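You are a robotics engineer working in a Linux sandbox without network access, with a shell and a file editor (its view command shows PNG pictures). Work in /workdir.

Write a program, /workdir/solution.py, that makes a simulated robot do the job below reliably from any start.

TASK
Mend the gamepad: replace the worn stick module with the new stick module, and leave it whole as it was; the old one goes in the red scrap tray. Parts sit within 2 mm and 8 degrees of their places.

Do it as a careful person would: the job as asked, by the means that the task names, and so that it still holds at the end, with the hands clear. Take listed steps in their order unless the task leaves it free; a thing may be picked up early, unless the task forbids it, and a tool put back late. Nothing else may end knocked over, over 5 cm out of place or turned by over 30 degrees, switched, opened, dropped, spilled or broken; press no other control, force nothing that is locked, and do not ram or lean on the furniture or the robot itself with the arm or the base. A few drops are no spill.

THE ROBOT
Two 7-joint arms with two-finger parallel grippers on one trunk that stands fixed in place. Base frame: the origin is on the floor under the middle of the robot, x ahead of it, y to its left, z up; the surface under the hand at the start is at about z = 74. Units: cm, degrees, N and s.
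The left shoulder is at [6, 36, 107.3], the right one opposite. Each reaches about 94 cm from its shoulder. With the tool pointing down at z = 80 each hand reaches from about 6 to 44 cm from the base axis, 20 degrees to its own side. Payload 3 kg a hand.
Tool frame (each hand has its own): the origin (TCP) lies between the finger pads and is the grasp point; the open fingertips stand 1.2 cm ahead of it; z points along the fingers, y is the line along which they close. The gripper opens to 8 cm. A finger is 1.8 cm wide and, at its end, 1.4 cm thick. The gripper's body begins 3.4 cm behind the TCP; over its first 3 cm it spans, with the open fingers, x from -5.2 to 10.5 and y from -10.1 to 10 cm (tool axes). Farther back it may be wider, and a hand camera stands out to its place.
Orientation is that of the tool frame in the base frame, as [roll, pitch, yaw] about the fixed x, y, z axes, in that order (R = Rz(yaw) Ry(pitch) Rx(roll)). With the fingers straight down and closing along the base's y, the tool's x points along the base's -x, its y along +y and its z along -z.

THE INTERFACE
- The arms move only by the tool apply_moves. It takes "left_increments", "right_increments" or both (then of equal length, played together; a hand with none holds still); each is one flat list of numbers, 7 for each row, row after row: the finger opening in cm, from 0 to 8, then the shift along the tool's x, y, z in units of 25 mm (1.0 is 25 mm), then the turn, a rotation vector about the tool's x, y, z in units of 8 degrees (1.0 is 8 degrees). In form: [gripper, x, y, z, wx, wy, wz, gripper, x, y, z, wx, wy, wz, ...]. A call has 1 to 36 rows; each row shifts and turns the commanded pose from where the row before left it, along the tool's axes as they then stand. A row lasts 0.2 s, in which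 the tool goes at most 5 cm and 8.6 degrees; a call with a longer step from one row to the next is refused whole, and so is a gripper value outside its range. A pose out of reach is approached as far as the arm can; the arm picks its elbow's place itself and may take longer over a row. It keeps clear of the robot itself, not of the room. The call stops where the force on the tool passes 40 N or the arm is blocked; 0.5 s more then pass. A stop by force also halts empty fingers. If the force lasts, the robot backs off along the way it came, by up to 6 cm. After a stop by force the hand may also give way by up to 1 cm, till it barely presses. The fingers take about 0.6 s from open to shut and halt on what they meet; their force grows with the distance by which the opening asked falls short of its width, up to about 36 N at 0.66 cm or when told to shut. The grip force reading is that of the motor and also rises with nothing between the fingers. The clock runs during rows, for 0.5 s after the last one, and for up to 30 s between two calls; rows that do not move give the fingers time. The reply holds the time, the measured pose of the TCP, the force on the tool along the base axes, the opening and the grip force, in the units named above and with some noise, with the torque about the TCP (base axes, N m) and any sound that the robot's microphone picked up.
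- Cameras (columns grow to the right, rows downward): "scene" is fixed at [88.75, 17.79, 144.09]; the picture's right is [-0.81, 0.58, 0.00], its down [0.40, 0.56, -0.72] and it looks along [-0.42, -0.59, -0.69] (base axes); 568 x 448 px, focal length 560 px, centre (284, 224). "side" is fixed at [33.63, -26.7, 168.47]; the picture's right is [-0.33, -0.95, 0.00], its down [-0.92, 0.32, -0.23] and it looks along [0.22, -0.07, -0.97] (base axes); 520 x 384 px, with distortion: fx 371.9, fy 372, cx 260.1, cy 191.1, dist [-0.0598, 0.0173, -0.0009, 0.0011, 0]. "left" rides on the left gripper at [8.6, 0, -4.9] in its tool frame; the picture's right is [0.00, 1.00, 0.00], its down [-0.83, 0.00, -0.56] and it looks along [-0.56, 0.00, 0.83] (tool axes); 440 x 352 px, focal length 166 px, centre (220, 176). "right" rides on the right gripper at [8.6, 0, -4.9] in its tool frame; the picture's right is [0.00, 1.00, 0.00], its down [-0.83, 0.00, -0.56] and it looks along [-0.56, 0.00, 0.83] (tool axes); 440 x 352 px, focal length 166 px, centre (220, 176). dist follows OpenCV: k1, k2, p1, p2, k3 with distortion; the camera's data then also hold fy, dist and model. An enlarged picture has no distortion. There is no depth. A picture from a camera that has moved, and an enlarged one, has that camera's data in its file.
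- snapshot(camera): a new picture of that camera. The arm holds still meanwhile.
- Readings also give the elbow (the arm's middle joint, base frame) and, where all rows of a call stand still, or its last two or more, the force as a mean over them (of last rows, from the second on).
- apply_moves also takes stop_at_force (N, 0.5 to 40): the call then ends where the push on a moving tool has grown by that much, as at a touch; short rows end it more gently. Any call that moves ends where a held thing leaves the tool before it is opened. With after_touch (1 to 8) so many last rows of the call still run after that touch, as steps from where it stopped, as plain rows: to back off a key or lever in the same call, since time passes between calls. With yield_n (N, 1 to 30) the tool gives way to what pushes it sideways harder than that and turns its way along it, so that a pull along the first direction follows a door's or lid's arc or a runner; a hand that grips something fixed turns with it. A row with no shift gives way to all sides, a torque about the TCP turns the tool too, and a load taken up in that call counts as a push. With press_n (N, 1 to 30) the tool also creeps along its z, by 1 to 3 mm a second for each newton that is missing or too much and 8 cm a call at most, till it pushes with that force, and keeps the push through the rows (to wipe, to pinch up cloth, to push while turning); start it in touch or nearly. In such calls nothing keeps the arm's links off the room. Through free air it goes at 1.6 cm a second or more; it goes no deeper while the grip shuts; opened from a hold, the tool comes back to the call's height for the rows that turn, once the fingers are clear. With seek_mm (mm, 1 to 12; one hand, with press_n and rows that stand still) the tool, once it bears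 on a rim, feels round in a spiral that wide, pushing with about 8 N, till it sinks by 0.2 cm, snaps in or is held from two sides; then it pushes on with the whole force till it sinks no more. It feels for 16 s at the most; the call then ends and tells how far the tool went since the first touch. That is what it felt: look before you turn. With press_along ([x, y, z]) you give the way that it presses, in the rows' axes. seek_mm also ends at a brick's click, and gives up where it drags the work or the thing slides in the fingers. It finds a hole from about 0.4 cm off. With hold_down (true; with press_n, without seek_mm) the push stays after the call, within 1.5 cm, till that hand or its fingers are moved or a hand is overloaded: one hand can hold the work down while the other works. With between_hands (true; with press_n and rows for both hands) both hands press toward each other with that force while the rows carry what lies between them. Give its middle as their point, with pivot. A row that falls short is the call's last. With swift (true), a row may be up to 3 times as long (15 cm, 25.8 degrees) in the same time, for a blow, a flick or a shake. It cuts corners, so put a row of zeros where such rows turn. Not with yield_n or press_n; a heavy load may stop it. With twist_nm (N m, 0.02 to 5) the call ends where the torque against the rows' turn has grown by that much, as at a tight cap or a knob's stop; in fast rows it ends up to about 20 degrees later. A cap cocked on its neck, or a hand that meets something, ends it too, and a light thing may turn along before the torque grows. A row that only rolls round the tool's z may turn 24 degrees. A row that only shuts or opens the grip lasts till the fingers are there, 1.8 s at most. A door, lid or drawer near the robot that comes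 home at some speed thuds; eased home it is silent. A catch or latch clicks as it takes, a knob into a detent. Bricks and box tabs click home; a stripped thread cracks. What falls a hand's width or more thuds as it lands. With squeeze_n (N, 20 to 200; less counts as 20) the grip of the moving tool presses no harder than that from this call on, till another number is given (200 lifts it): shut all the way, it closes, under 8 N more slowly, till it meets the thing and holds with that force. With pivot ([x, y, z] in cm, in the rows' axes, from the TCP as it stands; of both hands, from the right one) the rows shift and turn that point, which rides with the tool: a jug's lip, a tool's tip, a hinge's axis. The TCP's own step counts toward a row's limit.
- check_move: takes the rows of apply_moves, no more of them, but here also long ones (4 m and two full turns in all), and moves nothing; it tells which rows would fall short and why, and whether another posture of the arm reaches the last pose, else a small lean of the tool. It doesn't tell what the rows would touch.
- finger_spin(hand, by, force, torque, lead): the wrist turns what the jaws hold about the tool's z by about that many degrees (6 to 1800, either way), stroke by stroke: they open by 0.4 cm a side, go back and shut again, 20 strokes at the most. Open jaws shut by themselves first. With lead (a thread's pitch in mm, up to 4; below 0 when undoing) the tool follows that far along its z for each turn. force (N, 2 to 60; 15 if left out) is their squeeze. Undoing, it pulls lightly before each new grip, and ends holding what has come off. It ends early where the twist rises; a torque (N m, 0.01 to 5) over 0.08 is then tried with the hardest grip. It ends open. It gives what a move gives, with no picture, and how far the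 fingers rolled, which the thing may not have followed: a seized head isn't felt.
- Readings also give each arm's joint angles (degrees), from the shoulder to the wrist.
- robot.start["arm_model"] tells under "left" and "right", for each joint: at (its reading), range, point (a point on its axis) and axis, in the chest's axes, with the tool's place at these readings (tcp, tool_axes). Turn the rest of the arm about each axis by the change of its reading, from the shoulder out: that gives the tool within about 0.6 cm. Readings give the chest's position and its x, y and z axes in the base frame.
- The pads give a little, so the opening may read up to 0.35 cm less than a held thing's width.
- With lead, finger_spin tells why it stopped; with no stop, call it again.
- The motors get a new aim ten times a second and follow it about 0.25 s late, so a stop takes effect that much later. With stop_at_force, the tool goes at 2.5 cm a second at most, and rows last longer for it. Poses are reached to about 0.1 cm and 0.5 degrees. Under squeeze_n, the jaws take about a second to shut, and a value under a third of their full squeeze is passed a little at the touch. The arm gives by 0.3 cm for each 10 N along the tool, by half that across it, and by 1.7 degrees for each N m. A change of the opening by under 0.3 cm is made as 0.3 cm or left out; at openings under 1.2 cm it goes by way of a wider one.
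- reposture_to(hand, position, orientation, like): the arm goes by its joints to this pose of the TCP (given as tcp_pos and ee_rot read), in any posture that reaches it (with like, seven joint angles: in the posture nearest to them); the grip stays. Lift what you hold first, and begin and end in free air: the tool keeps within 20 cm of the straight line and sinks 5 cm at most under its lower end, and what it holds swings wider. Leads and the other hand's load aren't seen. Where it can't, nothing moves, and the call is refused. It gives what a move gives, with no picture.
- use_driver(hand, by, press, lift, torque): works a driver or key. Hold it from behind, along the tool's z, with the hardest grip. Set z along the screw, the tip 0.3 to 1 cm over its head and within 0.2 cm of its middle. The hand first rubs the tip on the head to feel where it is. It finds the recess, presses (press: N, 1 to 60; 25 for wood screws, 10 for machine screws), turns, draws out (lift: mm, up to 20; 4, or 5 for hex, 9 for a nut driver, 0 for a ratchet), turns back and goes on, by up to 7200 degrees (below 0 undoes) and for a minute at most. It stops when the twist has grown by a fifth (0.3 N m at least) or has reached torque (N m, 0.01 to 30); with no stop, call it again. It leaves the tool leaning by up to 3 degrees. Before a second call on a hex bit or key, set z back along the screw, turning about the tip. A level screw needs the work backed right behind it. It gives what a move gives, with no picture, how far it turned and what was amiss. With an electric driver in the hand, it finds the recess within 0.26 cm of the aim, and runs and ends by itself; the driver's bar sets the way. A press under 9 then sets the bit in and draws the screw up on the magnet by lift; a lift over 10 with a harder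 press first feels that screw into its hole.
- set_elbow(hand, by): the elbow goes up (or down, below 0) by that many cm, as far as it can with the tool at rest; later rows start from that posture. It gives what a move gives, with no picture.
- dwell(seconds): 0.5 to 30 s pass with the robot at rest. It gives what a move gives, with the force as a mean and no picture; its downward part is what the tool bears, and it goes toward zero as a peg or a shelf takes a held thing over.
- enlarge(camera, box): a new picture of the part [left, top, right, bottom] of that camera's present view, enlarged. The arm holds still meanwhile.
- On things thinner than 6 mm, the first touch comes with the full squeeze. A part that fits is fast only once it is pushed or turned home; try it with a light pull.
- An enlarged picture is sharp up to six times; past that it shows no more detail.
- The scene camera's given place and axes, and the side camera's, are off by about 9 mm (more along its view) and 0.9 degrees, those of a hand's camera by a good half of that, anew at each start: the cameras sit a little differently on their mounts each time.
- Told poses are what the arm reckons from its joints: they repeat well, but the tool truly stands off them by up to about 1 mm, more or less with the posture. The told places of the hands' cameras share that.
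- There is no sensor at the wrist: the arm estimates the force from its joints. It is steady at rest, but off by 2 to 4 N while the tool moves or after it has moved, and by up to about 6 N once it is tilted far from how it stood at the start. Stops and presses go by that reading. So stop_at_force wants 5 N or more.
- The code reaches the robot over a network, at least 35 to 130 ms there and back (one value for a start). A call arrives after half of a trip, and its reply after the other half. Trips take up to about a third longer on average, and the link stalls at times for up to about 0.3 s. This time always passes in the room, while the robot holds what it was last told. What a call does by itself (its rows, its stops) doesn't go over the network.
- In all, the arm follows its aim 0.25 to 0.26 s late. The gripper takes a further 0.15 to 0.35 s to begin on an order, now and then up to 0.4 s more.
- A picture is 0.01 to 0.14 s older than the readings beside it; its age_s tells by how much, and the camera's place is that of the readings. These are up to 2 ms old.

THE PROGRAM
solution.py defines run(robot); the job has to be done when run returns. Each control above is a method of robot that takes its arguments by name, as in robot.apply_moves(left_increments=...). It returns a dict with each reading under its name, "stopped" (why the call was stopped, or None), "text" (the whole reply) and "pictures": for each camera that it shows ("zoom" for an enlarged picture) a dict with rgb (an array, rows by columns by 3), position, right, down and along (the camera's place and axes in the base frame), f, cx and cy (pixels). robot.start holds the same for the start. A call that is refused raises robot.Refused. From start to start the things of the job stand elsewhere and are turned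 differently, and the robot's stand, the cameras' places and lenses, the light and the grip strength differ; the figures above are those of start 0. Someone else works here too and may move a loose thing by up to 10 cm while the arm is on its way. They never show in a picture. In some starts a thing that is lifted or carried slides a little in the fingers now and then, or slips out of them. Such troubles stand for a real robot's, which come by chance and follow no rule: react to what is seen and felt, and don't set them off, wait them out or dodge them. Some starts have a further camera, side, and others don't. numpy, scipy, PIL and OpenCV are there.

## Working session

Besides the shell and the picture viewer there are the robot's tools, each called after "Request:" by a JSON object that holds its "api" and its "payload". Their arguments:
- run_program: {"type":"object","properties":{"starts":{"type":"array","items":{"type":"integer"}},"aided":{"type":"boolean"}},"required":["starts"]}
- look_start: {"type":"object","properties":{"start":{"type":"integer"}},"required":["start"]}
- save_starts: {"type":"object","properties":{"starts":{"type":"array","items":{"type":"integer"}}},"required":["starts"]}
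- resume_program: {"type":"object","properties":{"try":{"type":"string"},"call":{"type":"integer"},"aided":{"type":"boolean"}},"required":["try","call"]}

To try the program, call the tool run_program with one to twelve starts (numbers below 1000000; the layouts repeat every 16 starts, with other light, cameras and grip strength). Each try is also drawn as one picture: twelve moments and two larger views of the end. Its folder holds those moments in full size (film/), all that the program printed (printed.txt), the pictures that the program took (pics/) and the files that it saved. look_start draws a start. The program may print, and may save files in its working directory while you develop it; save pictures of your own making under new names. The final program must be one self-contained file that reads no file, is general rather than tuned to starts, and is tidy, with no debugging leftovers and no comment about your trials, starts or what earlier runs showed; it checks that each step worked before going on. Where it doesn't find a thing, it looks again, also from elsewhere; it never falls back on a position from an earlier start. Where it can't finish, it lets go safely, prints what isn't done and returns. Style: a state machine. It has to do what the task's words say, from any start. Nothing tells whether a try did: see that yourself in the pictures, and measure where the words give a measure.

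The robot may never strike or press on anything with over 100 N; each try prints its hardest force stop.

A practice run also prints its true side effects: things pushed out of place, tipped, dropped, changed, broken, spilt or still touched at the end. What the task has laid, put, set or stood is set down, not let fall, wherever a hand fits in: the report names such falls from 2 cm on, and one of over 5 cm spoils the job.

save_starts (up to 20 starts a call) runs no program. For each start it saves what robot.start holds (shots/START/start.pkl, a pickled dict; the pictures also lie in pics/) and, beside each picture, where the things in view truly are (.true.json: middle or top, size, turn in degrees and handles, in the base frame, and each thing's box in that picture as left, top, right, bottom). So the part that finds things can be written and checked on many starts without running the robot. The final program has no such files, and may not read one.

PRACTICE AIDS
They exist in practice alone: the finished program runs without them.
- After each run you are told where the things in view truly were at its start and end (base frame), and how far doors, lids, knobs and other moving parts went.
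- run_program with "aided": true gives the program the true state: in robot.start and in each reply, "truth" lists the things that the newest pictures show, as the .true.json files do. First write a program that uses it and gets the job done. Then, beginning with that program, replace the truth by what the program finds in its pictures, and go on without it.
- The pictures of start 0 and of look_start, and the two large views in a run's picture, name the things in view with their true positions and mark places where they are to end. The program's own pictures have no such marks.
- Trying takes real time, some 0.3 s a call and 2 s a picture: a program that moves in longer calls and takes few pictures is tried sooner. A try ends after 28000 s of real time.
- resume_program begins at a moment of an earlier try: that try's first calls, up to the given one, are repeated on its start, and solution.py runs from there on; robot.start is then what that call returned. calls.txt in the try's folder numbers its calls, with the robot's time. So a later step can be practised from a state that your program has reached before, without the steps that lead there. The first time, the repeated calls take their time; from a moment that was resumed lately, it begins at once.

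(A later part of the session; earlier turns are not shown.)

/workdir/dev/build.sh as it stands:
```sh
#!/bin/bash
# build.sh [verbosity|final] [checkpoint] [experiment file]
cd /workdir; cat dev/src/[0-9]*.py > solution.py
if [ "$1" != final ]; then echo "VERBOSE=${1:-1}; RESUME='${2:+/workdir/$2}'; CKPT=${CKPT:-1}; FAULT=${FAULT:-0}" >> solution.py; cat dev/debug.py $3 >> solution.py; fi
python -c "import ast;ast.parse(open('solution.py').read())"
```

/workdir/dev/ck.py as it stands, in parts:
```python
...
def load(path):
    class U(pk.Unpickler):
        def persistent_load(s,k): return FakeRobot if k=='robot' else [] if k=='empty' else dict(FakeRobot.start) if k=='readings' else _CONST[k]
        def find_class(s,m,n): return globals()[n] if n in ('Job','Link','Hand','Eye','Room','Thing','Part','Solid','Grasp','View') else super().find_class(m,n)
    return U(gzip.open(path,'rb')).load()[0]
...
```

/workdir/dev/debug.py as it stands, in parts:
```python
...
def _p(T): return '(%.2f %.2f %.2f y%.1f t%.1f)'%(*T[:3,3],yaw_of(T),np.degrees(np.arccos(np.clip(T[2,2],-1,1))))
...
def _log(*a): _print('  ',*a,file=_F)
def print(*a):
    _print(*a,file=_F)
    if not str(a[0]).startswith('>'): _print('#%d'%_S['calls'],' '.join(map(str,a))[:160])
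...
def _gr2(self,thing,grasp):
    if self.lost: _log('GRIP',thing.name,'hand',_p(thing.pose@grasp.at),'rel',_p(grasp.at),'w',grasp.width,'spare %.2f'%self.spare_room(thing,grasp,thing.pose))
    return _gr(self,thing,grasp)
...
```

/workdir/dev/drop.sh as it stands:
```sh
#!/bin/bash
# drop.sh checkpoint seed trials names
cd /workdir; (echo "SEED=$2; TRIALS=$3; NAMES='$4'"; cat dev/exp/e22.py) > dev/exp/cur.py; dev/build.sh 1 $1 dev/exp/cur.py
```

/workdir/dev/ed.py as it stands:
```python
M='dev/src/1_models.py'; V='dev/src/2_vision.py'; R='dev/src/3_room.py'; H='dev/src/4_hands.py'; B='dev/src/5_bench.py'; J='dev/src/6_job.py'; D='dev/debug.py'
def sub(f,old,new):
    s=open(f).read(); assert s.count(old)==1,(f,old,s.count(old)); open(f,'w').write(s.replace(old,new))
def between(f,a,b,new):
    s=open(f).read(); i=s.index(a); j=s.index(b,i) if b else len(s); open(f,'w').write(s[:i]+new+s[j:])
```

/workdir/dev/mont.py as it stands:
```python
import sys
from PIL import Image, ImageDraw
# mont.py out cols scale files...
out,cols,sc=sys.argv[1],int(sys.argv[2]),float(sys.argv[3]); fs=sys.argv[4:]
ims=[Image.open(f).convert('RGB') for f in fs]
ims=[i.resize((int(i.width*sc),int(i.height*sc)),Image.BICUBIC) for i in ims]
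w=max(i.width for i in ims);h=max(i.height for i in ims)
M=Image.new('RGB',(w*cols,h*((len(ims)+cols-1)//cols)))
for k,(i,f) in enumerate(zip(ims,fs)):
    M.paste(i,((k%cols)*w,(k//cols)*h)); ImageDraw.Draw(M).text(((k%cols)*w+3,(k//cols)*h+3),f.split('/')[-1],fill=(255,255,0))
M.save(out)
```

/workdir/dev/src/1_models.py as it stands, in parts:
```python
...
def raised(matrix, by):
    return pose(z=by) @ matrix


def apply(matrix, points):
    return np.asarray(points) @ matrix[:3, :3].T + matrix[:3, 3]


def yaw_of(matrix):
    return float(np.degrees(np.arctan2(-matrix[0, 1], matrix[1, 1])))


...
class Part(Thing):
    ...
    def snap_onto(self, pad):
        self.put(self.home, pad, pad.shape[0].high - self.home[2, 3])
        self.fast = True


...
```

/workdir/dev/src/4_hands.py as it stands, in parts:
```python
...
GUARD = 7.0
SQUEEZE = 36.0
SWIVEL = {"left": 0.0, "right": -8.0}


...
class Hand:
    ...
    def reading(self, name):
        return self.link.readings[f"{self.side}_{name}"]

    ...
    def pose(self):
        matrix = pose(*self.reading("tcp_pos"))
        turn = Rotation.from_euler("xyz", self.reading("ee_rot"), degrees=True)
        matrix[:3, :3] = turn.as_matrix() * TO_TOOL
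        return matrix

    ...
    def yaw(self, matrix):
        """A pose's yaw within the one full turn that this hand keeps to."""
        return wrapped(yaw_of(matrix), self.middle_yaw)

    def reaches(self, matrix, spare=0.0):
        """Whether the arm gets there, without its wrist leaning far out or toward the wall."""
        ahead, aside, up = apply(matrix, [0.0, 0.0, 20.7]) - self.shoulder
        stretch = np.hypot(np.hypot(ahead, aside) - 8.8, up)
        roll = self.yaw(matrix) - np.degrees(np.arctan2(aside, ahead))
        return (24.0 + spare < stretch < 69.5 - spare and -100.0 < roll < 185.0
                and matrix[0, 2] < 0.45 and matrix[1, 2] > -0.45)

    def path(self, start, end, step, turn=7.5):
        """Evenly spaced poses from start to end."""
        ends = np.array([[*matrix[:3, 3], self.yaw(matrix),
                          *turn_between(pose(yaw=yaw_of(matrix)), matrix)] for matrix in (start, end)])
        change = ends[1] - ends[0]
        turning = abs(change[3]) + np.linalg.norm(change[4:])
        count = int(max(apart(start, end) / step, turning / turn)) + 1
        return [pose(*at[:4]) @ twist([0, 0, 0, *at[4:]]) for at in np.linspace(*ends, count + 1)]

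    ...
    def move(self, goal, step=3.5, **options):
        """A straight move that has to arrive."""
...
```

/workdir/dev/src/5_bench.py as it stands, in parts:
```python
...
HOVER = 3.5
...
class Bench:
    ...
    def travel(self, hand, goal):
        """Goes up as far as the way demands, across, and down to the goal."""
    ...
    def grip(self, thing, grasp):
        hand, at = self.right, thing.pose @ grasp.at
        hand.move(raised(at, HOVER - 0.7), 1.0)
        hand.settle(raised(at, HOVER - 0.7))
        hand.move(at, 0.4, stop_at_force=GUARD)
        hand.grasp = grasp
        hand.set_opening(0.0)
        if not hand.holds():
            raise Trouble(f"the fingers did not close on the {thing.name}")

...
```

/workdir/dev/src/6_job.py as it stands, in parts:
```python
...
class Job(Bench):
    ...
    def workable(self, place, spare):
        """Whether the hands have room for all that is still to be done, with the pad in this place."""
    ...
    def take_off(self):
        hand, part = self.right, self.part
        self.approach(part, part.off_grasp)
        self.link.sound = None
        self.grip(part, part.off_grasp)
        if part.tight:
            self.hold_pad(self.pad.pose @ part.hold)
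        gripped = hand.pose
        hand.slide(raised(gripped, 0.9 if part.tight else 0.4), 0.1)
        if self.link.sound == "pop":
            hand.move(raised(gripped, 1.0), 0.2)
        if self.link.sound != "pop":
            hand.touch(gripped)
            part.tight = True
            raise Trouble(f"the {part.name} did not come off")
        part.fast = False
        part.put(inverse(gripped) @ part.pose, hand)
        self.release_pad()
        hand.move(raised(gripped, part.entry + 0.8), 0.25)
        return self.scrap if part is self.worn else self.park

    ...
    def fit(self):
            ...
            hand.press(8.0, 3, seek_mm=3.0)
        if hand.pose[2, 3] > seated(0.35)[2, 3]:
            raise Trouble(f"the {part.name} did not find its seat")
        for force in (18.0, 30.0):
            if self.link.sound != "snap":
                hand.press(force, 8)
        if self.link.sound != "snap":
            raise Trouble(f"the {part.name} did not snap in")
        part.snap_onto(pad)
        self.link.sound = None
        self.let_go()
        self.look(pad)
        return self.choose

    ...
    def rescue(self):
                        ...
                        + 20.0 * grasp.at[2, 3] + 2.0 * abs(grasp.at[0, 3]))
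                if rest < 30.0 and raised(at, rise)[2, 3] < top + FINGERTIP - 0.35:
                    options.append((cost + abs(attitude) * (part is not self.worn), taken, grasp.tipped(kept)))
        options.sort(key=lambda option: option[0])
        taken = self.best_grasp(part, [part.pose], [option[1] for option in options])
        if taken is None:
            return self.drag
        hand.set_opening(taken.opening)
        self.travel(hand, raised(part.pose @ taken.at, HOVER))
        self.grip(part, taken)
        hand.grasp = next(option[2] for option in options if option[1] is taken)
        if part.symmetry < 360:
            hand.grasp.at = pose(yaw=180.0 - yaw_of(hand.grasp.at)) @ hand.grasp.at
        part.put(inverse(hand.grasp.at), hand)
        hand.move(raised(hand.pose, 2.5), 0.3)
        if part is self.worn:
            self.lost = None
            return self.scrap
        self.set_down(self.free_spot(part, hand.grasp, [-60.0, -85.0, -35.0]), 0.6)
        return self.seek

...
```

Request:
{"api": "resume_program", "payload": {"try": "046_start49", "call": 482, "aided": true}}

```text
start 49: the program crashed; ended at 815 s after 32 calls; force stops 0; side effects: none; picture: runs/053_start49/film.png
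truly, at the start (base frame, cm): gamepad shell middle [57.9, -29.5, 75.9], turned -93.0 degrees; stick module middle [74.2, -14.3, 76.0], turned -85.0 degrees; faceplate middle [59.9, -29.6, 76.8], turned -93.0 degrees; thumb cap middle [59.1, -27.7, 78.1], turned -93.0 degrees; thumb cap middle [58.9, -31.5, 78.1], turned -93.0 degrees; direction disc middle [60.8, -24.9, 77.7], turned -93.0 degrees; red scrap tray top [55.0, -9.5, 74.4], turned 90.0 degrees; blue plug middle [57.4, 2.6, 74.6], turned -90.0 degrees; red scrap tray middle [55.0, -9.5, 75.0], turned -90.0 degrees; blue plug middle [57.4, 7.4, 74.6], turned -90.0 degrees; pink parts holder middle [74.2, -14.3, 74.5], turned -85.0 degrees; orange plug middle [57.4, 13.6, 74.5], turned -90.0 degrees; blue lead middle [46.2, 5.0, 74.3]; orange plug middle [57.4, 18.4, 74.5], turned -90.0 degrees; wiring chart middle [89.4, 21.5, 92.8], turned -90.0 degrees; orange lead middle [46.2, 16.0, 74.3]
truly, at the end (base frame, cm): gamepad shell middle [57.6, -28.9, 75.9], turned -94.0 degrees; stick module middle [58.8, -27.1, 76.8], turned -94.0 degrees; stick module middle [58.6, -30.9, 76.8], turned -94.0 degrees; faceplate middle [59.6, -29.0, 76.8], turned -94.0 degrees; thumb cap middle [50.2, -29.1, 74.9], turned -93.0 degrees; thumb cap middle [66.5, -40.5, 74.9], turned -93.0 degrees; direction disc middle [61.3, -16.8, 74.4], turned 87.0 degrees; worn stick module middle [55.0, -9.4, 75.8], turned -124.0 degrees; red scrap tray top [55.0, -9.5, 74.4], turned 90.0 degrees; red scrap tray middle [55.0, -9.5, 75.0], turned -90.0 degrees; pink parts holder middle [74.2, -14.2, 74.5], turned -86.0 degrees; blue plug middle [57.4, 2.6, 74.6], turned -90.0 degrees; green lead middle [46.2, 27.0, 74.3];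 lens brush middle [47.0, 49.0, 78.4], turned -90.0 degrees; blue plug middle [57.4, 7.4, 74.6], turned -90.0 degrees; orange lead middle [46.2, 16.0, 74.3]
#503 DROP direction disc [([61.3, -16.8, 74.4], 180)]
#503 LOST direction disc (60.76 -23.23 79.47 y-93.5 t0.1) pad (59.62 -29.01 74.05 y-93.8 t0.0)
#507   -> reco calls 4 (60.54 -24.26 77.25 y-93.8 t0.0) [([61.3, -16.8, 74.4], 180)]
Traceback (most recent call last):
  File "solution.py", line 1780, in run
    if 'experiment' in _G: return experiment(job)
                                  ~~~~~~~~~~^^^^^
  File "solution.py", line 1793, in experiment
    part=job.part=parts[trial%len(parts)]
                        ~~~~~^~~~~~~~~~~
ZeroDivisionError: integer modulo by zero
```

```bash
cd /workdir && python - <<'EOF'
exec(open('dev/ed.py').read())
sub(J,'''        self.link.sound = None
        self.grip(part, part.off_grasp)
''','''        self.grip(part, part.off_grasp)
''')
sub(J,'''        part.snap_onto(pad)
        self.link.sound = None
''','''        part.snap_onto(pad)
''')
sub(B,'''        hand.grasp = grasp
''','''        hand.grasp, self.link.sound = grasp, None
''')
EOF
dev/drop.sh runs/046_start49/ck_482.pkl 2 8 "direction disc"
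```

```text
(no output)
```

Request:
{"api": "resume_program", "payload": {"try": "046_start49", "call": 482, "aided": true}}

```text
start 49: the program ran to its end; ended at 1002 s after 170 calls; force stops 0; side effects: gp cross is still touched; picture: runs/054_start49/film.png
truly, at the start (base frame, cm): gamepad shell middle [57.9, -29.5, 75.9], turned -93.0 degrees; stick module middle [74.2, -14.3, 76.0], turned -85.0 degrees; faceplate middle [59.9, -29.6, 76.8], turned -93.0 degrees; thumb cap middle [59.1, -27.7, 78.1], turned -93.0 degrees; thumb cap middle [58.9, -31.5, 78.1], turned -93.0 degrees; direction disc middle [60.8, -24.9, 77.7], turned -93.0 degrees; red scrap tray top [55.0, -9.5, 74.4], turned 90.0 degrees; blue plug middle [57.4, 2.6, 74.6], turned -90.0 degrees; red scrap tray middle [55.0, -9.5, 75.0], turned -90.0 degrees; blue plug middle [57.4, 7.4, 74.6], turned -90.0 degrees; pink parts holder middle [74.2, -14.3, 74.5], turned -85.0 degrees; orange plug middle [57.4, 13.6, 74.5], turned -90.0 degrees; blue lead middle [46.2, 5.0, 74.3]; orange plug middle [57.4, 18.4, 74.5], turned -90.0 degrees; wiring chart middle [89.4, 21.5, 92.8], turned -90.0 degrees; orange lead middle [46.2, 16.0, 74.3]
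truly, at the end (base frame, cm): gamepad shell middle [57.6, -28.9, 75.9], turned -94.0 degrees; stick module middle [58.8, -27.1, 76.8], turned -94.0 degrees; stick module middle [58.6, -30.9, 76.8], turned -94.0 degrees; faceplate middle [59.6, -29.0, 76.8], turned -94.0 degrees; thumb cap middle [50.2, -29.1, 74.9], turned -93.0 degrees; thumb cap middle [66.5, -40.5, 74.9], turned -93.0 degrees; direction disc middle [44.5, -23.0, 81.3], turned 101.0 degrees; worn stick module middle [55.0, -9.4, 75.8], turned -124.0 degrees; red scrap tray top [55.0, -9.5, 74.4], turned 90.0 degrees; red scrap tray middle [55.0, -9.5, 75.0], turned -90.0 degrees; blue lead middle [46.2, 5.0, 74.3]; blue plug middle [57.4, 2.6, 74.6], turned -90.0 degrees; pink parts holder middle [74.2, -14.2, 74.5], turned -86.0 degrees; blue plug middle [57.4, 7.4, 74.6], turned -90.0 degrees; green lead middle [46.2, 27.0, 74.3]; lens brush middle [47.0, 49.0, 78.4], turned -90.0 degrees
#501 DROP direction disc [([61.1, -19.1, 74.4], 180)]
#501 LOST direction disc (60.74 -23.20 79.53 y-93.6 t0.1) pad (59.62 -29.01 74.05 y-93.8 t0.0)
#636    rescue the right hand fell short
#640    recover the right hand fell short
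#644    recover the right hand fell short
#651    park the right hand fell short
#652   -> reco seek resc seek resc reco reco reco park calls 151 (45.27 -22.94 81.60 y-173.0 t52.1) [([44.5, -23.0, 81.3], 152)]
#652 FAILED
```

```bash
cd /workdir && cut -c1-330 runs/054_start49/log.txt | grep -E "LOCATE|GRIP|#[0-9]+ r|DROP"  | head -12
```

```text
DROP direction disc [([61.1, -19.1, 74.4], 180)]
   f73 LOCATE direction disc [[ 60.95 -19.46  74.98]] (61.13 -19.14 74.98 y89.9 t178.7) 0.93 T[-0.   0.  -0.1] y86.0 t180 cpu 1
   GRIP direction disc hand (61.13 -19.28 75.58 y89.9 t11.3) rel (0.13 -0.00 -0.60 y-0.0 t170.0) w 2.3 spare 0.15
   #558 r [46.05, -20.9, 75.94] [-179.6, -52.0, -85.3] F [1.0, -1.8, -1.3] w 2.24 E [ 24 -19 129]  {} stopped in row 8 (right hand): TOUCH
   f84 LOCATE direction disc [[ 45.84 -23.06  74.95]] (45.91 -23.02 74.98 y-85.0 t177.8) 0.99 T[-0.   0.  -0.1] y39.0 t180 cpu 1
   GRIP direction disc hand (45.68 -22.70 75.80 y-55.1 t28.6) rel (0.37 -0.19 -0.81 y-30.0 t150.0) w 2.3 spare 1.58
   #634 r [45.82, -22.73, 78.12] [179.1, -2.8, -176.4] F [0.5, -0.2, -0.3] w 2.27 E [ 31 -32 127]  {} right hand out of reach, approached as far as the arm can: row 2 (row 2: joint 5, 6 at its end (1 is at the shoulder); short by 0.1 cm and 5.0 degrees)
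   #635 r [45.72, -22.79, 78.0] [179.1, -2.8, -175.4] F [1.3, -1.2, -1.3] w 2.27 E [ 31 -32 127]  {} right hand out of reach, approached as far as the arm can: row 1 (row 1: joint 5, 6 at its end (1 is at the shoulder); short by 0.2 cm and 4.0 degrees)
   #636 r [45.61, -22.87, 78.01] [179.1, -2.8, -174.4] F [2.3, 0.7, -2.6] w 2.27 E [ 31 -32 128]  {} right hand out of reach, approached as far as the arm can: row 1 (row 1: joint 5, 6 at its end (1 is at the shoulder); short by 0.2 cm and 4.0 degrees)
   #638 r [45.46, -22.87, 79.17] [178.8, -2.4, -174.4] F [0.7, 0.2, -2.0] w 2.27 E [ 31 -32 128]  {} right hand out of reach, approached as far as the arm can: row 4 (row 4: joint 5, 6 at its end (1 is at the shoulder); short by 0.7 cm and 1.0 degrees)
   #639 r [45.31, -22.87, 80.03] [178.8, -1.7, -174.4] F [1.9, -0.4, -1.1] w 2.27 E [ 30 -32 129]  {} right hand out of reach, approached as far as the arm can: row 3 (row 3: joint 5, 6 at its end (1 is at the shoulder); short by 0.7 cm and 1.0 degrees)
   #640 r [45.29, -22.88, 80.42] [178.6, -1.4, -174.4] F [2.0, -0.7, -1.7] w 2.27 E [ 30 -32 129]  {} right hand out of reach, approached as far as the arm can: row 2 (row 2: joint 5, 6 at its end (1 is at the shoulder); short by 0.5 cm and 1.0 degrees)
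```

```bash
cd /workdir && python - <<'EOF'
exec(open('dev/ed.py').read())
between(H,'''    def reaches(self''','''    def path(self''','''    def reaches(self, matrix, spare=0.0):
        """Whether the arm gets there, with its wrist bent the usual way and not leaning far out."""
        ahead, aside, up = apply(matrix, [0.0, 0.0, 20.7]) - self.shoulder
        out, bearing = np.hypot(ahead, aside) - 8.8, np.degrees(np.arctan2(aside, ahead))
        stretch = np.hypot(out, up)
        if not (24.0 + spare < stretch < 69.5 - spare and -100.0 < self.yaw(matrix) - bearing < 185.0):
            return False
        inner = np.arccos((stretch ** 2 + FOREARM ** 2 - UPPER_ARM ** 2) / (2 * stretch * FOREARM))
        forearm = pose(yaw=bearing, lean=np.degrees(np.arctan2(up, out) - inner) - 12.1)
        _, sideways, bend = matrix[:3, 2] @ forearm[:3, :3]
        return bend > 0.15 * abs(sideways) and matrix[0, 2] < 0.45 and matrix[1, 2] > -0.45

''')
sub(H,'''SQUEEZE = 36.0
''','''SQUEEZE = 36.0
UPPER_ARM, FOREARM = 32.7, 39.3
''')
sub(J,'''        hand.move(raised(hand.pose, 2.5), 0.3)
''','''        hand.move(raised(hand.pose, 2.5), 0.3)
        if part.symmetry < 360:
            self.travel(hand, pose(*raised(hand.pose, 1.5)[:3, 3], yaw_of(hand.pose)))
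''')
EOF
cat > dev/t14.py <<'EOF'
exec(open('/workdir/dev/ck.py').read())
job=load('runs/046_start49/ck_482.pkl'); h=job.right
for p in [(42,-22,82,90,0),(42,-22,82,90,15),(42,-22,82,90,-45),(45.7,-22.7,75.8,-55,28.6),(72.5,-38,76.7,176,-45),(46,-21,76,95,-52),(42,-30,77,90,20),(42,-20,77,90,20),(42,-30,77,0,20),(60,-30,77,0,20),(35,-30,76,90,0),(33,-20,76,90,20)]:
    print(p,h.reaches(pose(*p)))
import glob
for f in sorted(glob.glob('runs/041*/ck_0[4-9]?.pkl')):
    j=load(f)
    if j.pad_origin is not None and j.part is not None and j.part.fast and j.part.name=='left cap': print(f,j.workable(j.pad.pose,0.0),_p(j.pad.pose))
EOF
python dev/t14.py; cat dev/t13.py
```

```text
(42, -22, 82, 90, 0) True
(42, -22, 82, 90, 15) True
(42, -22, 82, 90, -45) True
(45.7, -22.7, 75.8, -55, 28.6) False
(72.5, -38, 76.7, 176, -45) False
(46, -21, 76, 95, -52) True
(42, -30, 77, 90, 20) False
(42, -20, 77, 90, 20) False
(42, -30, 77, 0, 20) False
(60, -30, 77, 0, 20) False
(35, -30, 76, 90, 0) False
(33, -20, 76, 90, 20) False
runs/041_start34/ck_083.pkl True (62.19 -32.48 74.06 y-107.1 t0.0)
runs/041_start36/ck_084.pkl True (51.14 -36.52 74.02 y-90.4 t0.0)
# Monte Carlo of layouts: pad place and parking
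exec(open('/workdir/dev/ck.py').read())
import re,time
from multiprocessing import Pool
runs=sorted(glob.glob('runs/038_start[1-5]')+glob.glob('runs/039*'),key=lambda s:int(s.split('start')[1]))
def plan(job):
    pad=job.pad; out=[]
    if not job.workable(pad.pose,0.0):
        got=[]
        job.carry_pad=lambda place: got.append((place,job.best_grasp(pad,[pad.pose,place])))
        job.move_pad(); out.append('mv%.0f'%apart(got[0][0],pad.pose)); pad.put(got[0][0])
    plate=job.covers[-1]
    for part in job.covers:
        part.fast=False
        part.put(raised(part.pose,2.0)); part.put(inverse(job.right.pose)@part.pose,job.right)
        with plate.supposed(job.free_spot(plate,plate.pull) if plate.fast else None):
            spot=job.free_spot(part,part.off_grasp)
        part.put(spot); out.append('%.0f'%apart(spot,pad.pose))
        if not job.workable(pad.pose,0.0): out.append('!')
    return out
def one(a):
    d,seed=a; rng=np.random.default_rng(seed)
    n=int(re.search(r'> calibrate +#(\d+)',open(d+'/log.txt').read()).group(1))
    job=load(d+'/ck_%03d.pkl'%n); m=re.findall(r'\[ *(\S+) +(\S+) +(\S+) +(\S+) +(\S+) +(\S+) *\]\n',open(d+'/log.txt').read())
    job.eye.mount=np.array(m[5],float); job.map_table(); r=job.room
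    if seed:
        ts=[job.pad,job.tray,job.holder]
        for t in ts: t.put(pose(0,0,job.table))
        for t,(x0,x1,y0,y1,a0,a1) in zip(ts,((24,44,11,30,-160,-20),(15,36,22,46,-90,90),(18,42,28,48,-120,-60))):
            for k in range(500):
                p=pose(r.edge+rng.uniform(x0,x1),r.wall+rng.uniform(y0,y1),job.table,rng.uniform(a0,a1))
                P=np.vstack([s.points[:32] for s in t.solids(p) if s.owner is t]); P[:,2]=job.table+.5
                if r.bare_around(P).min()>1.5 and p[0,3]<76 and all(s.distance(P).min()>2 for o in ts if o is not t for s in o.solids()): break
            t.put(p)
    im0=draw(job,(),4); t=time.process_time()
    try: out=plan(job)
    except Trouble as e: out=['FAIL',str(e)]
    return d[5:],seed,out,time.process_time()-t,im0,draw(job,(),4)
N=int(sys.argv[1])
with Pool(os.cpu_count()) as p: res=p.map(one,[(d,s and s*100+i) for s in (range(1,N+1) if N else [0]) for i,d in enumerate(runs)])
bad=[r for r in res if 'FAIL' in r[2] or '!' in r[2]]
for r in (bad if N else res): print(r[0],r[1],' '.join(r[2]),'%.0fs'%r[3])
print(len(bad),'of',len(res))
ims=[r[5] for r in (bad if N else res)][:16]
while len(ims)%4: ims.append(ims[0]*0)
if ims: cv2.imwrite('dev/v.png',np.vstack([np.hstack(ims[i:i+4]) for i in range(0,len(ims),4)]))
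```

```bash
cd /workdir && python - <<'EOF'
exec(open('dev/ed.py').read())
between(H,'''    def reaches(self''','''    def path(self''','''    def reaches(self, matrix, spare=0.0):
        """Whether the arm gets there, without its wrist leaning far out or toward the wall."""
        ahead, aside, up = apply(matrix, [0.0, 0.0, 20.7]) - self.shoulder
        stretch = np.hypot(np.hypot(ahead, aside) - 8.8, up)
        roll = self.yaw(matrix) - np.degrees(np.arctan2(aside, ahead))
        return (24.0 + spare < stretch < 69.5 - spare and -100.0 < roll < 185.0
                and abs(matrix[0, 2]) < 0.45 and matrix[1, 2] > -0.45)

''')
sub(H,'''UPPER_ARM, FOREARM = 32.7, 39.3
''','')
sub(J,'''        self.travel(hand, raised(part.pose @ taken.at, HOVER))
        self.grip(part, taken)
''','''        above = raised(part.pose @ taken.at, HOVER)
        upright = pose(*above[:3, 3], yaw_of(above))
        self.travel(hand, upright)
        self.travel(hand, above)
        self.grip(part, taken)
''')
sub(J,'''        hand.move(raised(hand.pose, 2.5), 0.3)
        if part.symmetry < 360:
            self.travel(hand, pose(*raised(hand.pose, 1.5)[:3, 3], yaw_of(hand.pose)))
''','''        hand.move(above, 0.3)
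        if part.symmetry < 360:
            self.travel(hand, upright)
''')
sub(D,'''_log('GRIP',thing.name,''','''_log('GRIP',np.round(self.right.reading('joint angles')).astype(int),thing.name,''')
EOF
dev/drop.sh runs/046_start49/ck_482.pkl 2 8 "direction disc"
```

```text
(no output)
```

Request:
{"api": "resume_program", "payload": {"try": "046_start49", "call": 482, "aided": true}}

```text
start 49: the program ran to its end; ended at 2763 s after 1451 calls; force stops 0; side effects: none; picture: runs/055_start49/film.png
truly, at the start (base frame, cm): gamepad shell middle [57.9, -29.5, 75.9], turned -93.0 degrees; stick module middle [74.2, -14.3, 76.0], turned -85.0 degrees; faceplate middle [59.9, -29.6, 76.8], turned -93.0 degrees; thumb cap middle [59.1, -27.7, 78.1], turned -93.0 degrees; thumb cap middle [58.9, -31.5, 78.1], turned -93.0 degrees; direction disc middle [60.8, -24.9, 77.7], turned -93.0 degrees; red scrap tray top [55.0, -9.5, 74.4], turned 90.0 degrees; blue plug middle [57.4, 2.6, 74.6], turned -90.0 degrees; red scrap tray middle [55.0, -9.5, 75.0], turned -90.0 degrees; blue plug middle [57.4, 7.4, 74.6], turned -90.0 degrees; pink parts holder middle [74.2, -14.3, 74.5], turned -85.0 degrees; orange plug middle [57.4, 13.6, 74.5], turned -90.0 degrees; blue lead middle [46.2, 5.0, 74.3]; orange plug middle [57.4, 18.4, 74.5], turned -90.0 degrees; wiring chart middle [89.4, 21.5, 92.8], turned -90.0 degrees; orange lead middle [46.2, 16.0, 74.3]
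truly, at the end (base frame, cm): gamepad shell middle [57.6, -28.9, 75.9], turned -94.0 degrees; stick module middle [58.8, -27.1, 76.8], turned -94.0 degrees; stick module middle [58.6, -30.9, 76.8], turned -94.0 degrees; faceplate middle [59.6, -29.0, 76.8], turned -94.0 degrees; thumb cap middle [50.2, -29.1, 74.9], turned -93.0 degrees; thumb cap middle [66.5, -40.5, 74.9], turned -93.0 degrees; direction disc middle [56.1, -23.8, 77.1], turned -130.0 degrees; worn stick module middle [55.0, -9.4, 75.8], turned -124.0 degrees; red scrap tray top [55.0, -9.5, 74.4], turned 90.0 degrees; blue plug middle [57.4, 2.6, 74.6], turned -90.0 degrees; blue plug middle [57.4, 7.4, 74.6], turned -90.0 degrees; blue lead middle [46.2, 5.0, 74.3]; orange plug middle [57.4, 13.6, 74.5], turned -90.0 degrees; red scrap tray middle [55.0, -9.5, 75.0], turned -90.0 degrees; orange lead middle [46.2, 16.0, 74.3]; orange plug middle [57.4, 18.4, 74.5], turned -90.0 degrees
#503 DROP direction disc []
#503 LOST direction disc (60.76 -23.19 79.47 y-94.2 t0.0) pad (59.62 -29.01 74.05 y-93.8 t0.0)
#537   -> reco seek calls 34 (61.69 -11.82 74.05 y-94.2 t0.0) [([61.7, -11.8, 74.4], 0)]
#573 DROP direction disc [([65.4, -23.3, 74.4], 0)]
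#573 LOST direction disc (62.54 -23.70 79.52 y-93.4 t0.1) pad (59.58 -29.03 74.05 y-93.5 t0.0)
#613   -> reco seek calls 40 (65.47 -23.28 74.05 y-135.2 t0.0) [([65.4, -23.3, 74.4], 0)]
#643 DROP direction disc []
#643 LOST direction disc (59.98 -24.62 79.51 y-93.5 t0.3) pad (59.60 -29.01 74.05 y-93.5 t0.0)
#815   -> reco seek resc seek resc seek calls 172 (45.72 -12.76 74.05 y-59.9 t0.0) [([45.7, -12.8, 74.4], 0)]
#844 DROP direction disc [([57.3, -16.9, 74.4], 180)]
#844 LOST direction disc (56.42 -22.02 79.49 y-93.8 t0.2) pad (59.58 -29.01 74.05 y-93.8 t0.0)
#1026   -> reco seek resc seek resc seek calls 182 (45.44 -20.97 74.05 y-45.1 t0.0) [([45.4, -21.0, 74.4], 0)]
#1056 DROP direction disc [([58.6, -24.6, 77.6], 0)]
#1056 LOST direction disc (61.47 -23.83 79.39 y-93.3 t0.1) pad (59.63 -29.01 74.05 y-93.7 t0.0)
#1101    rescue the right hand was stopped in row 8 (right hand): the force on the tool changed by as much
#1189   -> reco seek resc reco seek resc seek calls 133 (63.20 -15.62 74.05 y-35.0 t0.0) [([63.2, -15.6, 74.4], 0)]
#1218 DROP direction disc [([65.7, -16.0, 74.4], 180)]
#1218 LOST direction disc (61.70 -22.72 79.49 y-93.5 t0.3) pad (59.60 -28.98 74.05 y-93.6 t0.0)
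#1401   -> reco seek resc seek resc seek calls 183 (46.28 -23.98 74.05 y0.0 t0.0) [([46.3, -24.0, 74.4], 0)]
#1435 DROP direction disc [([49.2, -25.7, 74.4], 180)]
#1435 LOST direction disc (55.78 -23.87 79.47 y-93.4 t0.2) pad (59.65 -28.99 74.05 y-93.7 t0.0)
#1546    rescue the fingers did not close on the direction disc
#1741   -> reco seek resc seek resc reco seek resc seek resc seek calls 306 (45.99 -21.72 74.05 y0.1 t0.0) [([46.0, -21.7, 74.4], 0)]
#1777 DROP direction disc [([56.1, -23.8, 77.1], 28)]
#1777 LOST direction disc (61.16 -24.30 79.30 y-93.4 t0.1) pad (59.62 -28.99 74.05 y-93.7 t0.0)
#1816    seek the place cannot be seen from two sides
#1846    seek the place cannot be seen from two sides
#1879    seek the place cannot be seen from two sides
#1932    rescue the fingers did not close on the direction disc
#1933   -> reco seek reco seek reco seek reco seek resc calls 156 (54.80 2.65 78.74 y-176.8 t77.6) []
#1933 FAILED
```

```bash
cd /workdir && cut -c1-250 runs/055_start49/log.txt | grep -E "LOCATE|GRIP|#[0-9]+ r|DROP|blobs" | awk '/DROP/{n++} n==5||n==7||n==8' | head -50; python dev/mont.py dev/o.png 1 0.8 $(awk '/DROP/{n++} n==8' runs/055_start49/log.txt | grep "LOCATE direction"  | awk '{printf "runs/055_start49/f%03d_locate.jpg ", substr($1,2)}' | cut -d' ' -f1-3)
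```

```text
DROP direction disc [([58.6, -24.6, 77.6], 0)]
   blobs [ 58.7  -24.66  77.26] [ 83.   -21.42  76.05] [73.26 -2.66 74.92] [56.79 -1.23 78.25]
   blobs [ 58.79 -24.62  77.36] [ 62.3  -26.3   74.62]
   f165 LOCATE direction disc [[ 58.79 -24.62  77.36]
   GRIP [ 26  24 -13 129  11  28 -86] direction disc hand (58.65 -24.62 78.56 y90.1 t0.3) rel (0.00 0.00 1.38 y90.0 t0.0) w 2.3 spare -0.58
   #1101 r [58.76, -24.59, 79.02] [-179.6, 0.2, -89.7] F [2.0, -1.2, -0.3] w 3.18 E [ 27 -28 131]  {} stopped in row 8 (right hand): TOUCH
   blobs [ 58.72 -24.65  77.27] [73.19 -2.68 74.89] [ 58.08 -23.4   74.55] [55.24 -2.   78.4 ]
   blobs [ 58.8  -24.66  77.33] [ 62.25 -26.33  74.6 ]
   f176 LOCATE direction disc [[ 58.8  -24.66  77.33]
   GRIP [  15   23   -3  129    4   27 -140] direction disc hand (58.65 -24.62 78.56 y150.1 t0.2) rel (0.00 0.00 1.38 y150.0 t0.0) w 2.3 spare -0.59
   #1151 r [63.18, -15.64, 75.51] [179.9, 0.0, -35.0] F [2.5, -0.9, 1.0] w 2.27 E [ 31 -26 126]  {} stopped in row 14 (right hand): TOUCH
   blobs [54.84  2.04 75.44] [67.73  6.3  78.8 ] [56.    6.02 75.94] [ 83.19 -21.67  75.8 ] [ 63.11 -15.57  75.12] [73.64 -2.54 74.83] [48.72  1.77 75.24] [84.36 -9.19 75.71]
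   blobs [ 63.32 -15.41  74.8 ]
   f187 LOCATE direction disc [[ 63.32 -15.41  74.8 ]] (63.20 -15.62 74.04 y-35.0 t0.5) 0.99 T[-0.   0.  -0.1] y1.0 t0 cpu 1
DROP direction disc [([49.2, -25.7, 74.4], 180)]
   blobs [ 49.29 -25.76  75.08] [55.4  -1.34 78.15]
   blobs [ 49.09 -25.88  74.97]
   f233 LOCATE direction disc [[ 49.09 -25.88  74.97]] (49.21 -25.74 74.98 y134.9 t179.5) 0.95 T[-0.   0.  -0.1] y-118.0 t180 cpu 1
   GRIP [ 20  19  -5 147   7  15 -66] direction disc hand (49.21 -25.74 75.42 y74.9 t0.5) rel (-0.00 -0.00 -0.45 y60.0 t180.0) w 2.3 spare 0.15
   #1487 r [46.14, -24.16, 75.44] [-179.9, 0.0, -84.9] F [1.6, -0.9, 0.8] w 2.27 E [ 25 -30 133]  {} stopped in row 12 (right hand): TOUCH
   blobs [ 25.97 -29.13  77.58] [ 46.17 -24.25  75.09] [ 23.86 -17.12  76.93] [ 23.96 -20.23  76.22] [ 25.5  -20.11  79.07]
   blobs [ 46.12 -24.24  74.95]
   f244 LOCATE direction disc [[ 46.12 -24.24  74.95]] (46.17 -24.20 75.00 y179.6 t178.8) 0.98 T[ 0.  -0.  -0.1] y-97.0 t180 cpu 1
   GRIP [ 91  36 -56 153   8  10  92] direction disc hand (45.97 -23.86 75.73 y-60.4 t28.9) rel (-0.20 -0.36 -0.73 y-120.0 t150.0) w 2.3 spare 1.63
   blobs [ 26.46 -29.35  78.34] [ 48.85 -16.71  75.1 ] [ 24.03 -26.63  75.74] [ 24.17 -27.96  76.12] [ 25.27 -19.17  76.92] [ 26.41 -30.75  77.91]
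   blobs [ 48.79 -16.74  74.95]
   f255 LOCATE direction disc [[ 48.79 -16.74  74.95]] (48.84 -16.69 74.98 y134.8 t179.0) 0.98 T[-0.  -0.  -0.1] y-97.0 t180 cpu 1
   GRIP [ 90  37 -52 146   0   8  90] direction disc hand (48.56 -16.41 75.74 y-45.2 t29.2) rel (-0.41 -0.01 -0.75 y180.0 t150.0) w 2.3 spare 0.25
   #1630 r [45.79, -20.54, 75.79] [-179.6, -52.1, -85.3] F [1.4, -1.3, 0.9] w 2.26 E [ 25 -20 129]  {} stopped in row 8 (right hand): TOUCH
   blobs [55.5   0.69 76.43] [ 26.3  -27.29  78.1 ] [ 23.67 -21.4   75.71] [ 46.05 -21.32  75.53] [65.58 -0.54 74.66] [41.88  1.5  75.24]
   blobs [ 45.46 -21.38  75.99] [ 46.49 -21.24  75.92]
   f266 LOCATE direction disc [[ 46.49 -21.24  75.92]
   GRIP [  26   16   -7  147   80   26 -155] direction disc hand (45.99 -21.87 76.02 y96.5 t26.7) rel (-0.68 -0.38 0.99 y-150.0 t60.0) w 2.3 spare 1.11
   #1697 r [45.92, -20.93, 75.46] [-179.9, -52.1, -85.1] F [1.0, -1.0, -1.0] w 2.3 E [ 25 -20 129]  {} stopped in row 11 (right hand): TOUCH
   blobs [55.35  0.37 76.68] [ 45.99 -21.7   75.06] [ 26.71 -27.18  78.95] [ 24.49 -17.39  76.85] [ 26.34 -28.31  77.9 ] [65.32 -0.9  74.85] [ 25.08 -28.02  76.58] [ 23.33 -15.91  74.4 ]
   blobs [ 46.05 -21.53  74.89]
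   f277 LOCATE direction disc [[ 46.05 -21.53  74.89]] (45.99 -21.72 74.04 y0.1 t0.2) 0.98 T[ 0.   0.  -0.1] y-40.0 t0 cpu 1
DROP direction disc [([56.1, -23.8, 77.1], 28)]
   blobs [ 82.95 -21.36  76.1 ] [57.02 -1.85 78.65] [73.35 -2.57 74.72]
   blobs [56.77  1.85 75.22] [55.09  1.88 77.71]
   f289 LOCATE direction disc [[55.09  1.88 77.71]] (55.20 2.61 77.39 y-24.6 t6.3) 0.53 T[  0.9 -26.4  -0.7] y-130.0 t28 cpu 1
   blobs [ 82.97 -21.41  76.07] [57.18 -1.89 78.67] [73.48 -2.49 74.66]
   blobs [56.58  1.79 75.28] [55.16  1.84 77.69]
   f300 LOCATE direction disc [[55.16  1.84 77.69]] (55.18 2.65 77.52 y-93.0 t6.4) 0.50 T[  0.9 -26.4  -0.9] y-130.0 t28 cpu 1
   blobs [ 82.86 -21.52  76.08] [56.81 -1.93 78.7 ] [73.27 -2.7  75.03]
   blobs [56.6   1.83 75.2 ] [55.12  1.79 77.77]
   f311 LOCATE direction disc [[55.12  1.79 77.77]] (55.15 2.55 77.44 y-24.8 t4.3) 0.61 T[  1.  -26.4  -0.8] y-130.0 t28 cpu 1
   blobs [ 82.93 -21.38  76.16] [56.85 -1.8  78.59] [73.51 -2.55 74.64]
   blobs [56.76  1.9  75.25] [54.57  1.99 77.87]
   f322 LOCATE direction disc [[54.57  1.99 77.87]] (54.80 2.65 78.74 y-176.8 t77.6) 0.72 T[  1.7 -26.4  -1.7] y-130.0 t28 cpu 1
```

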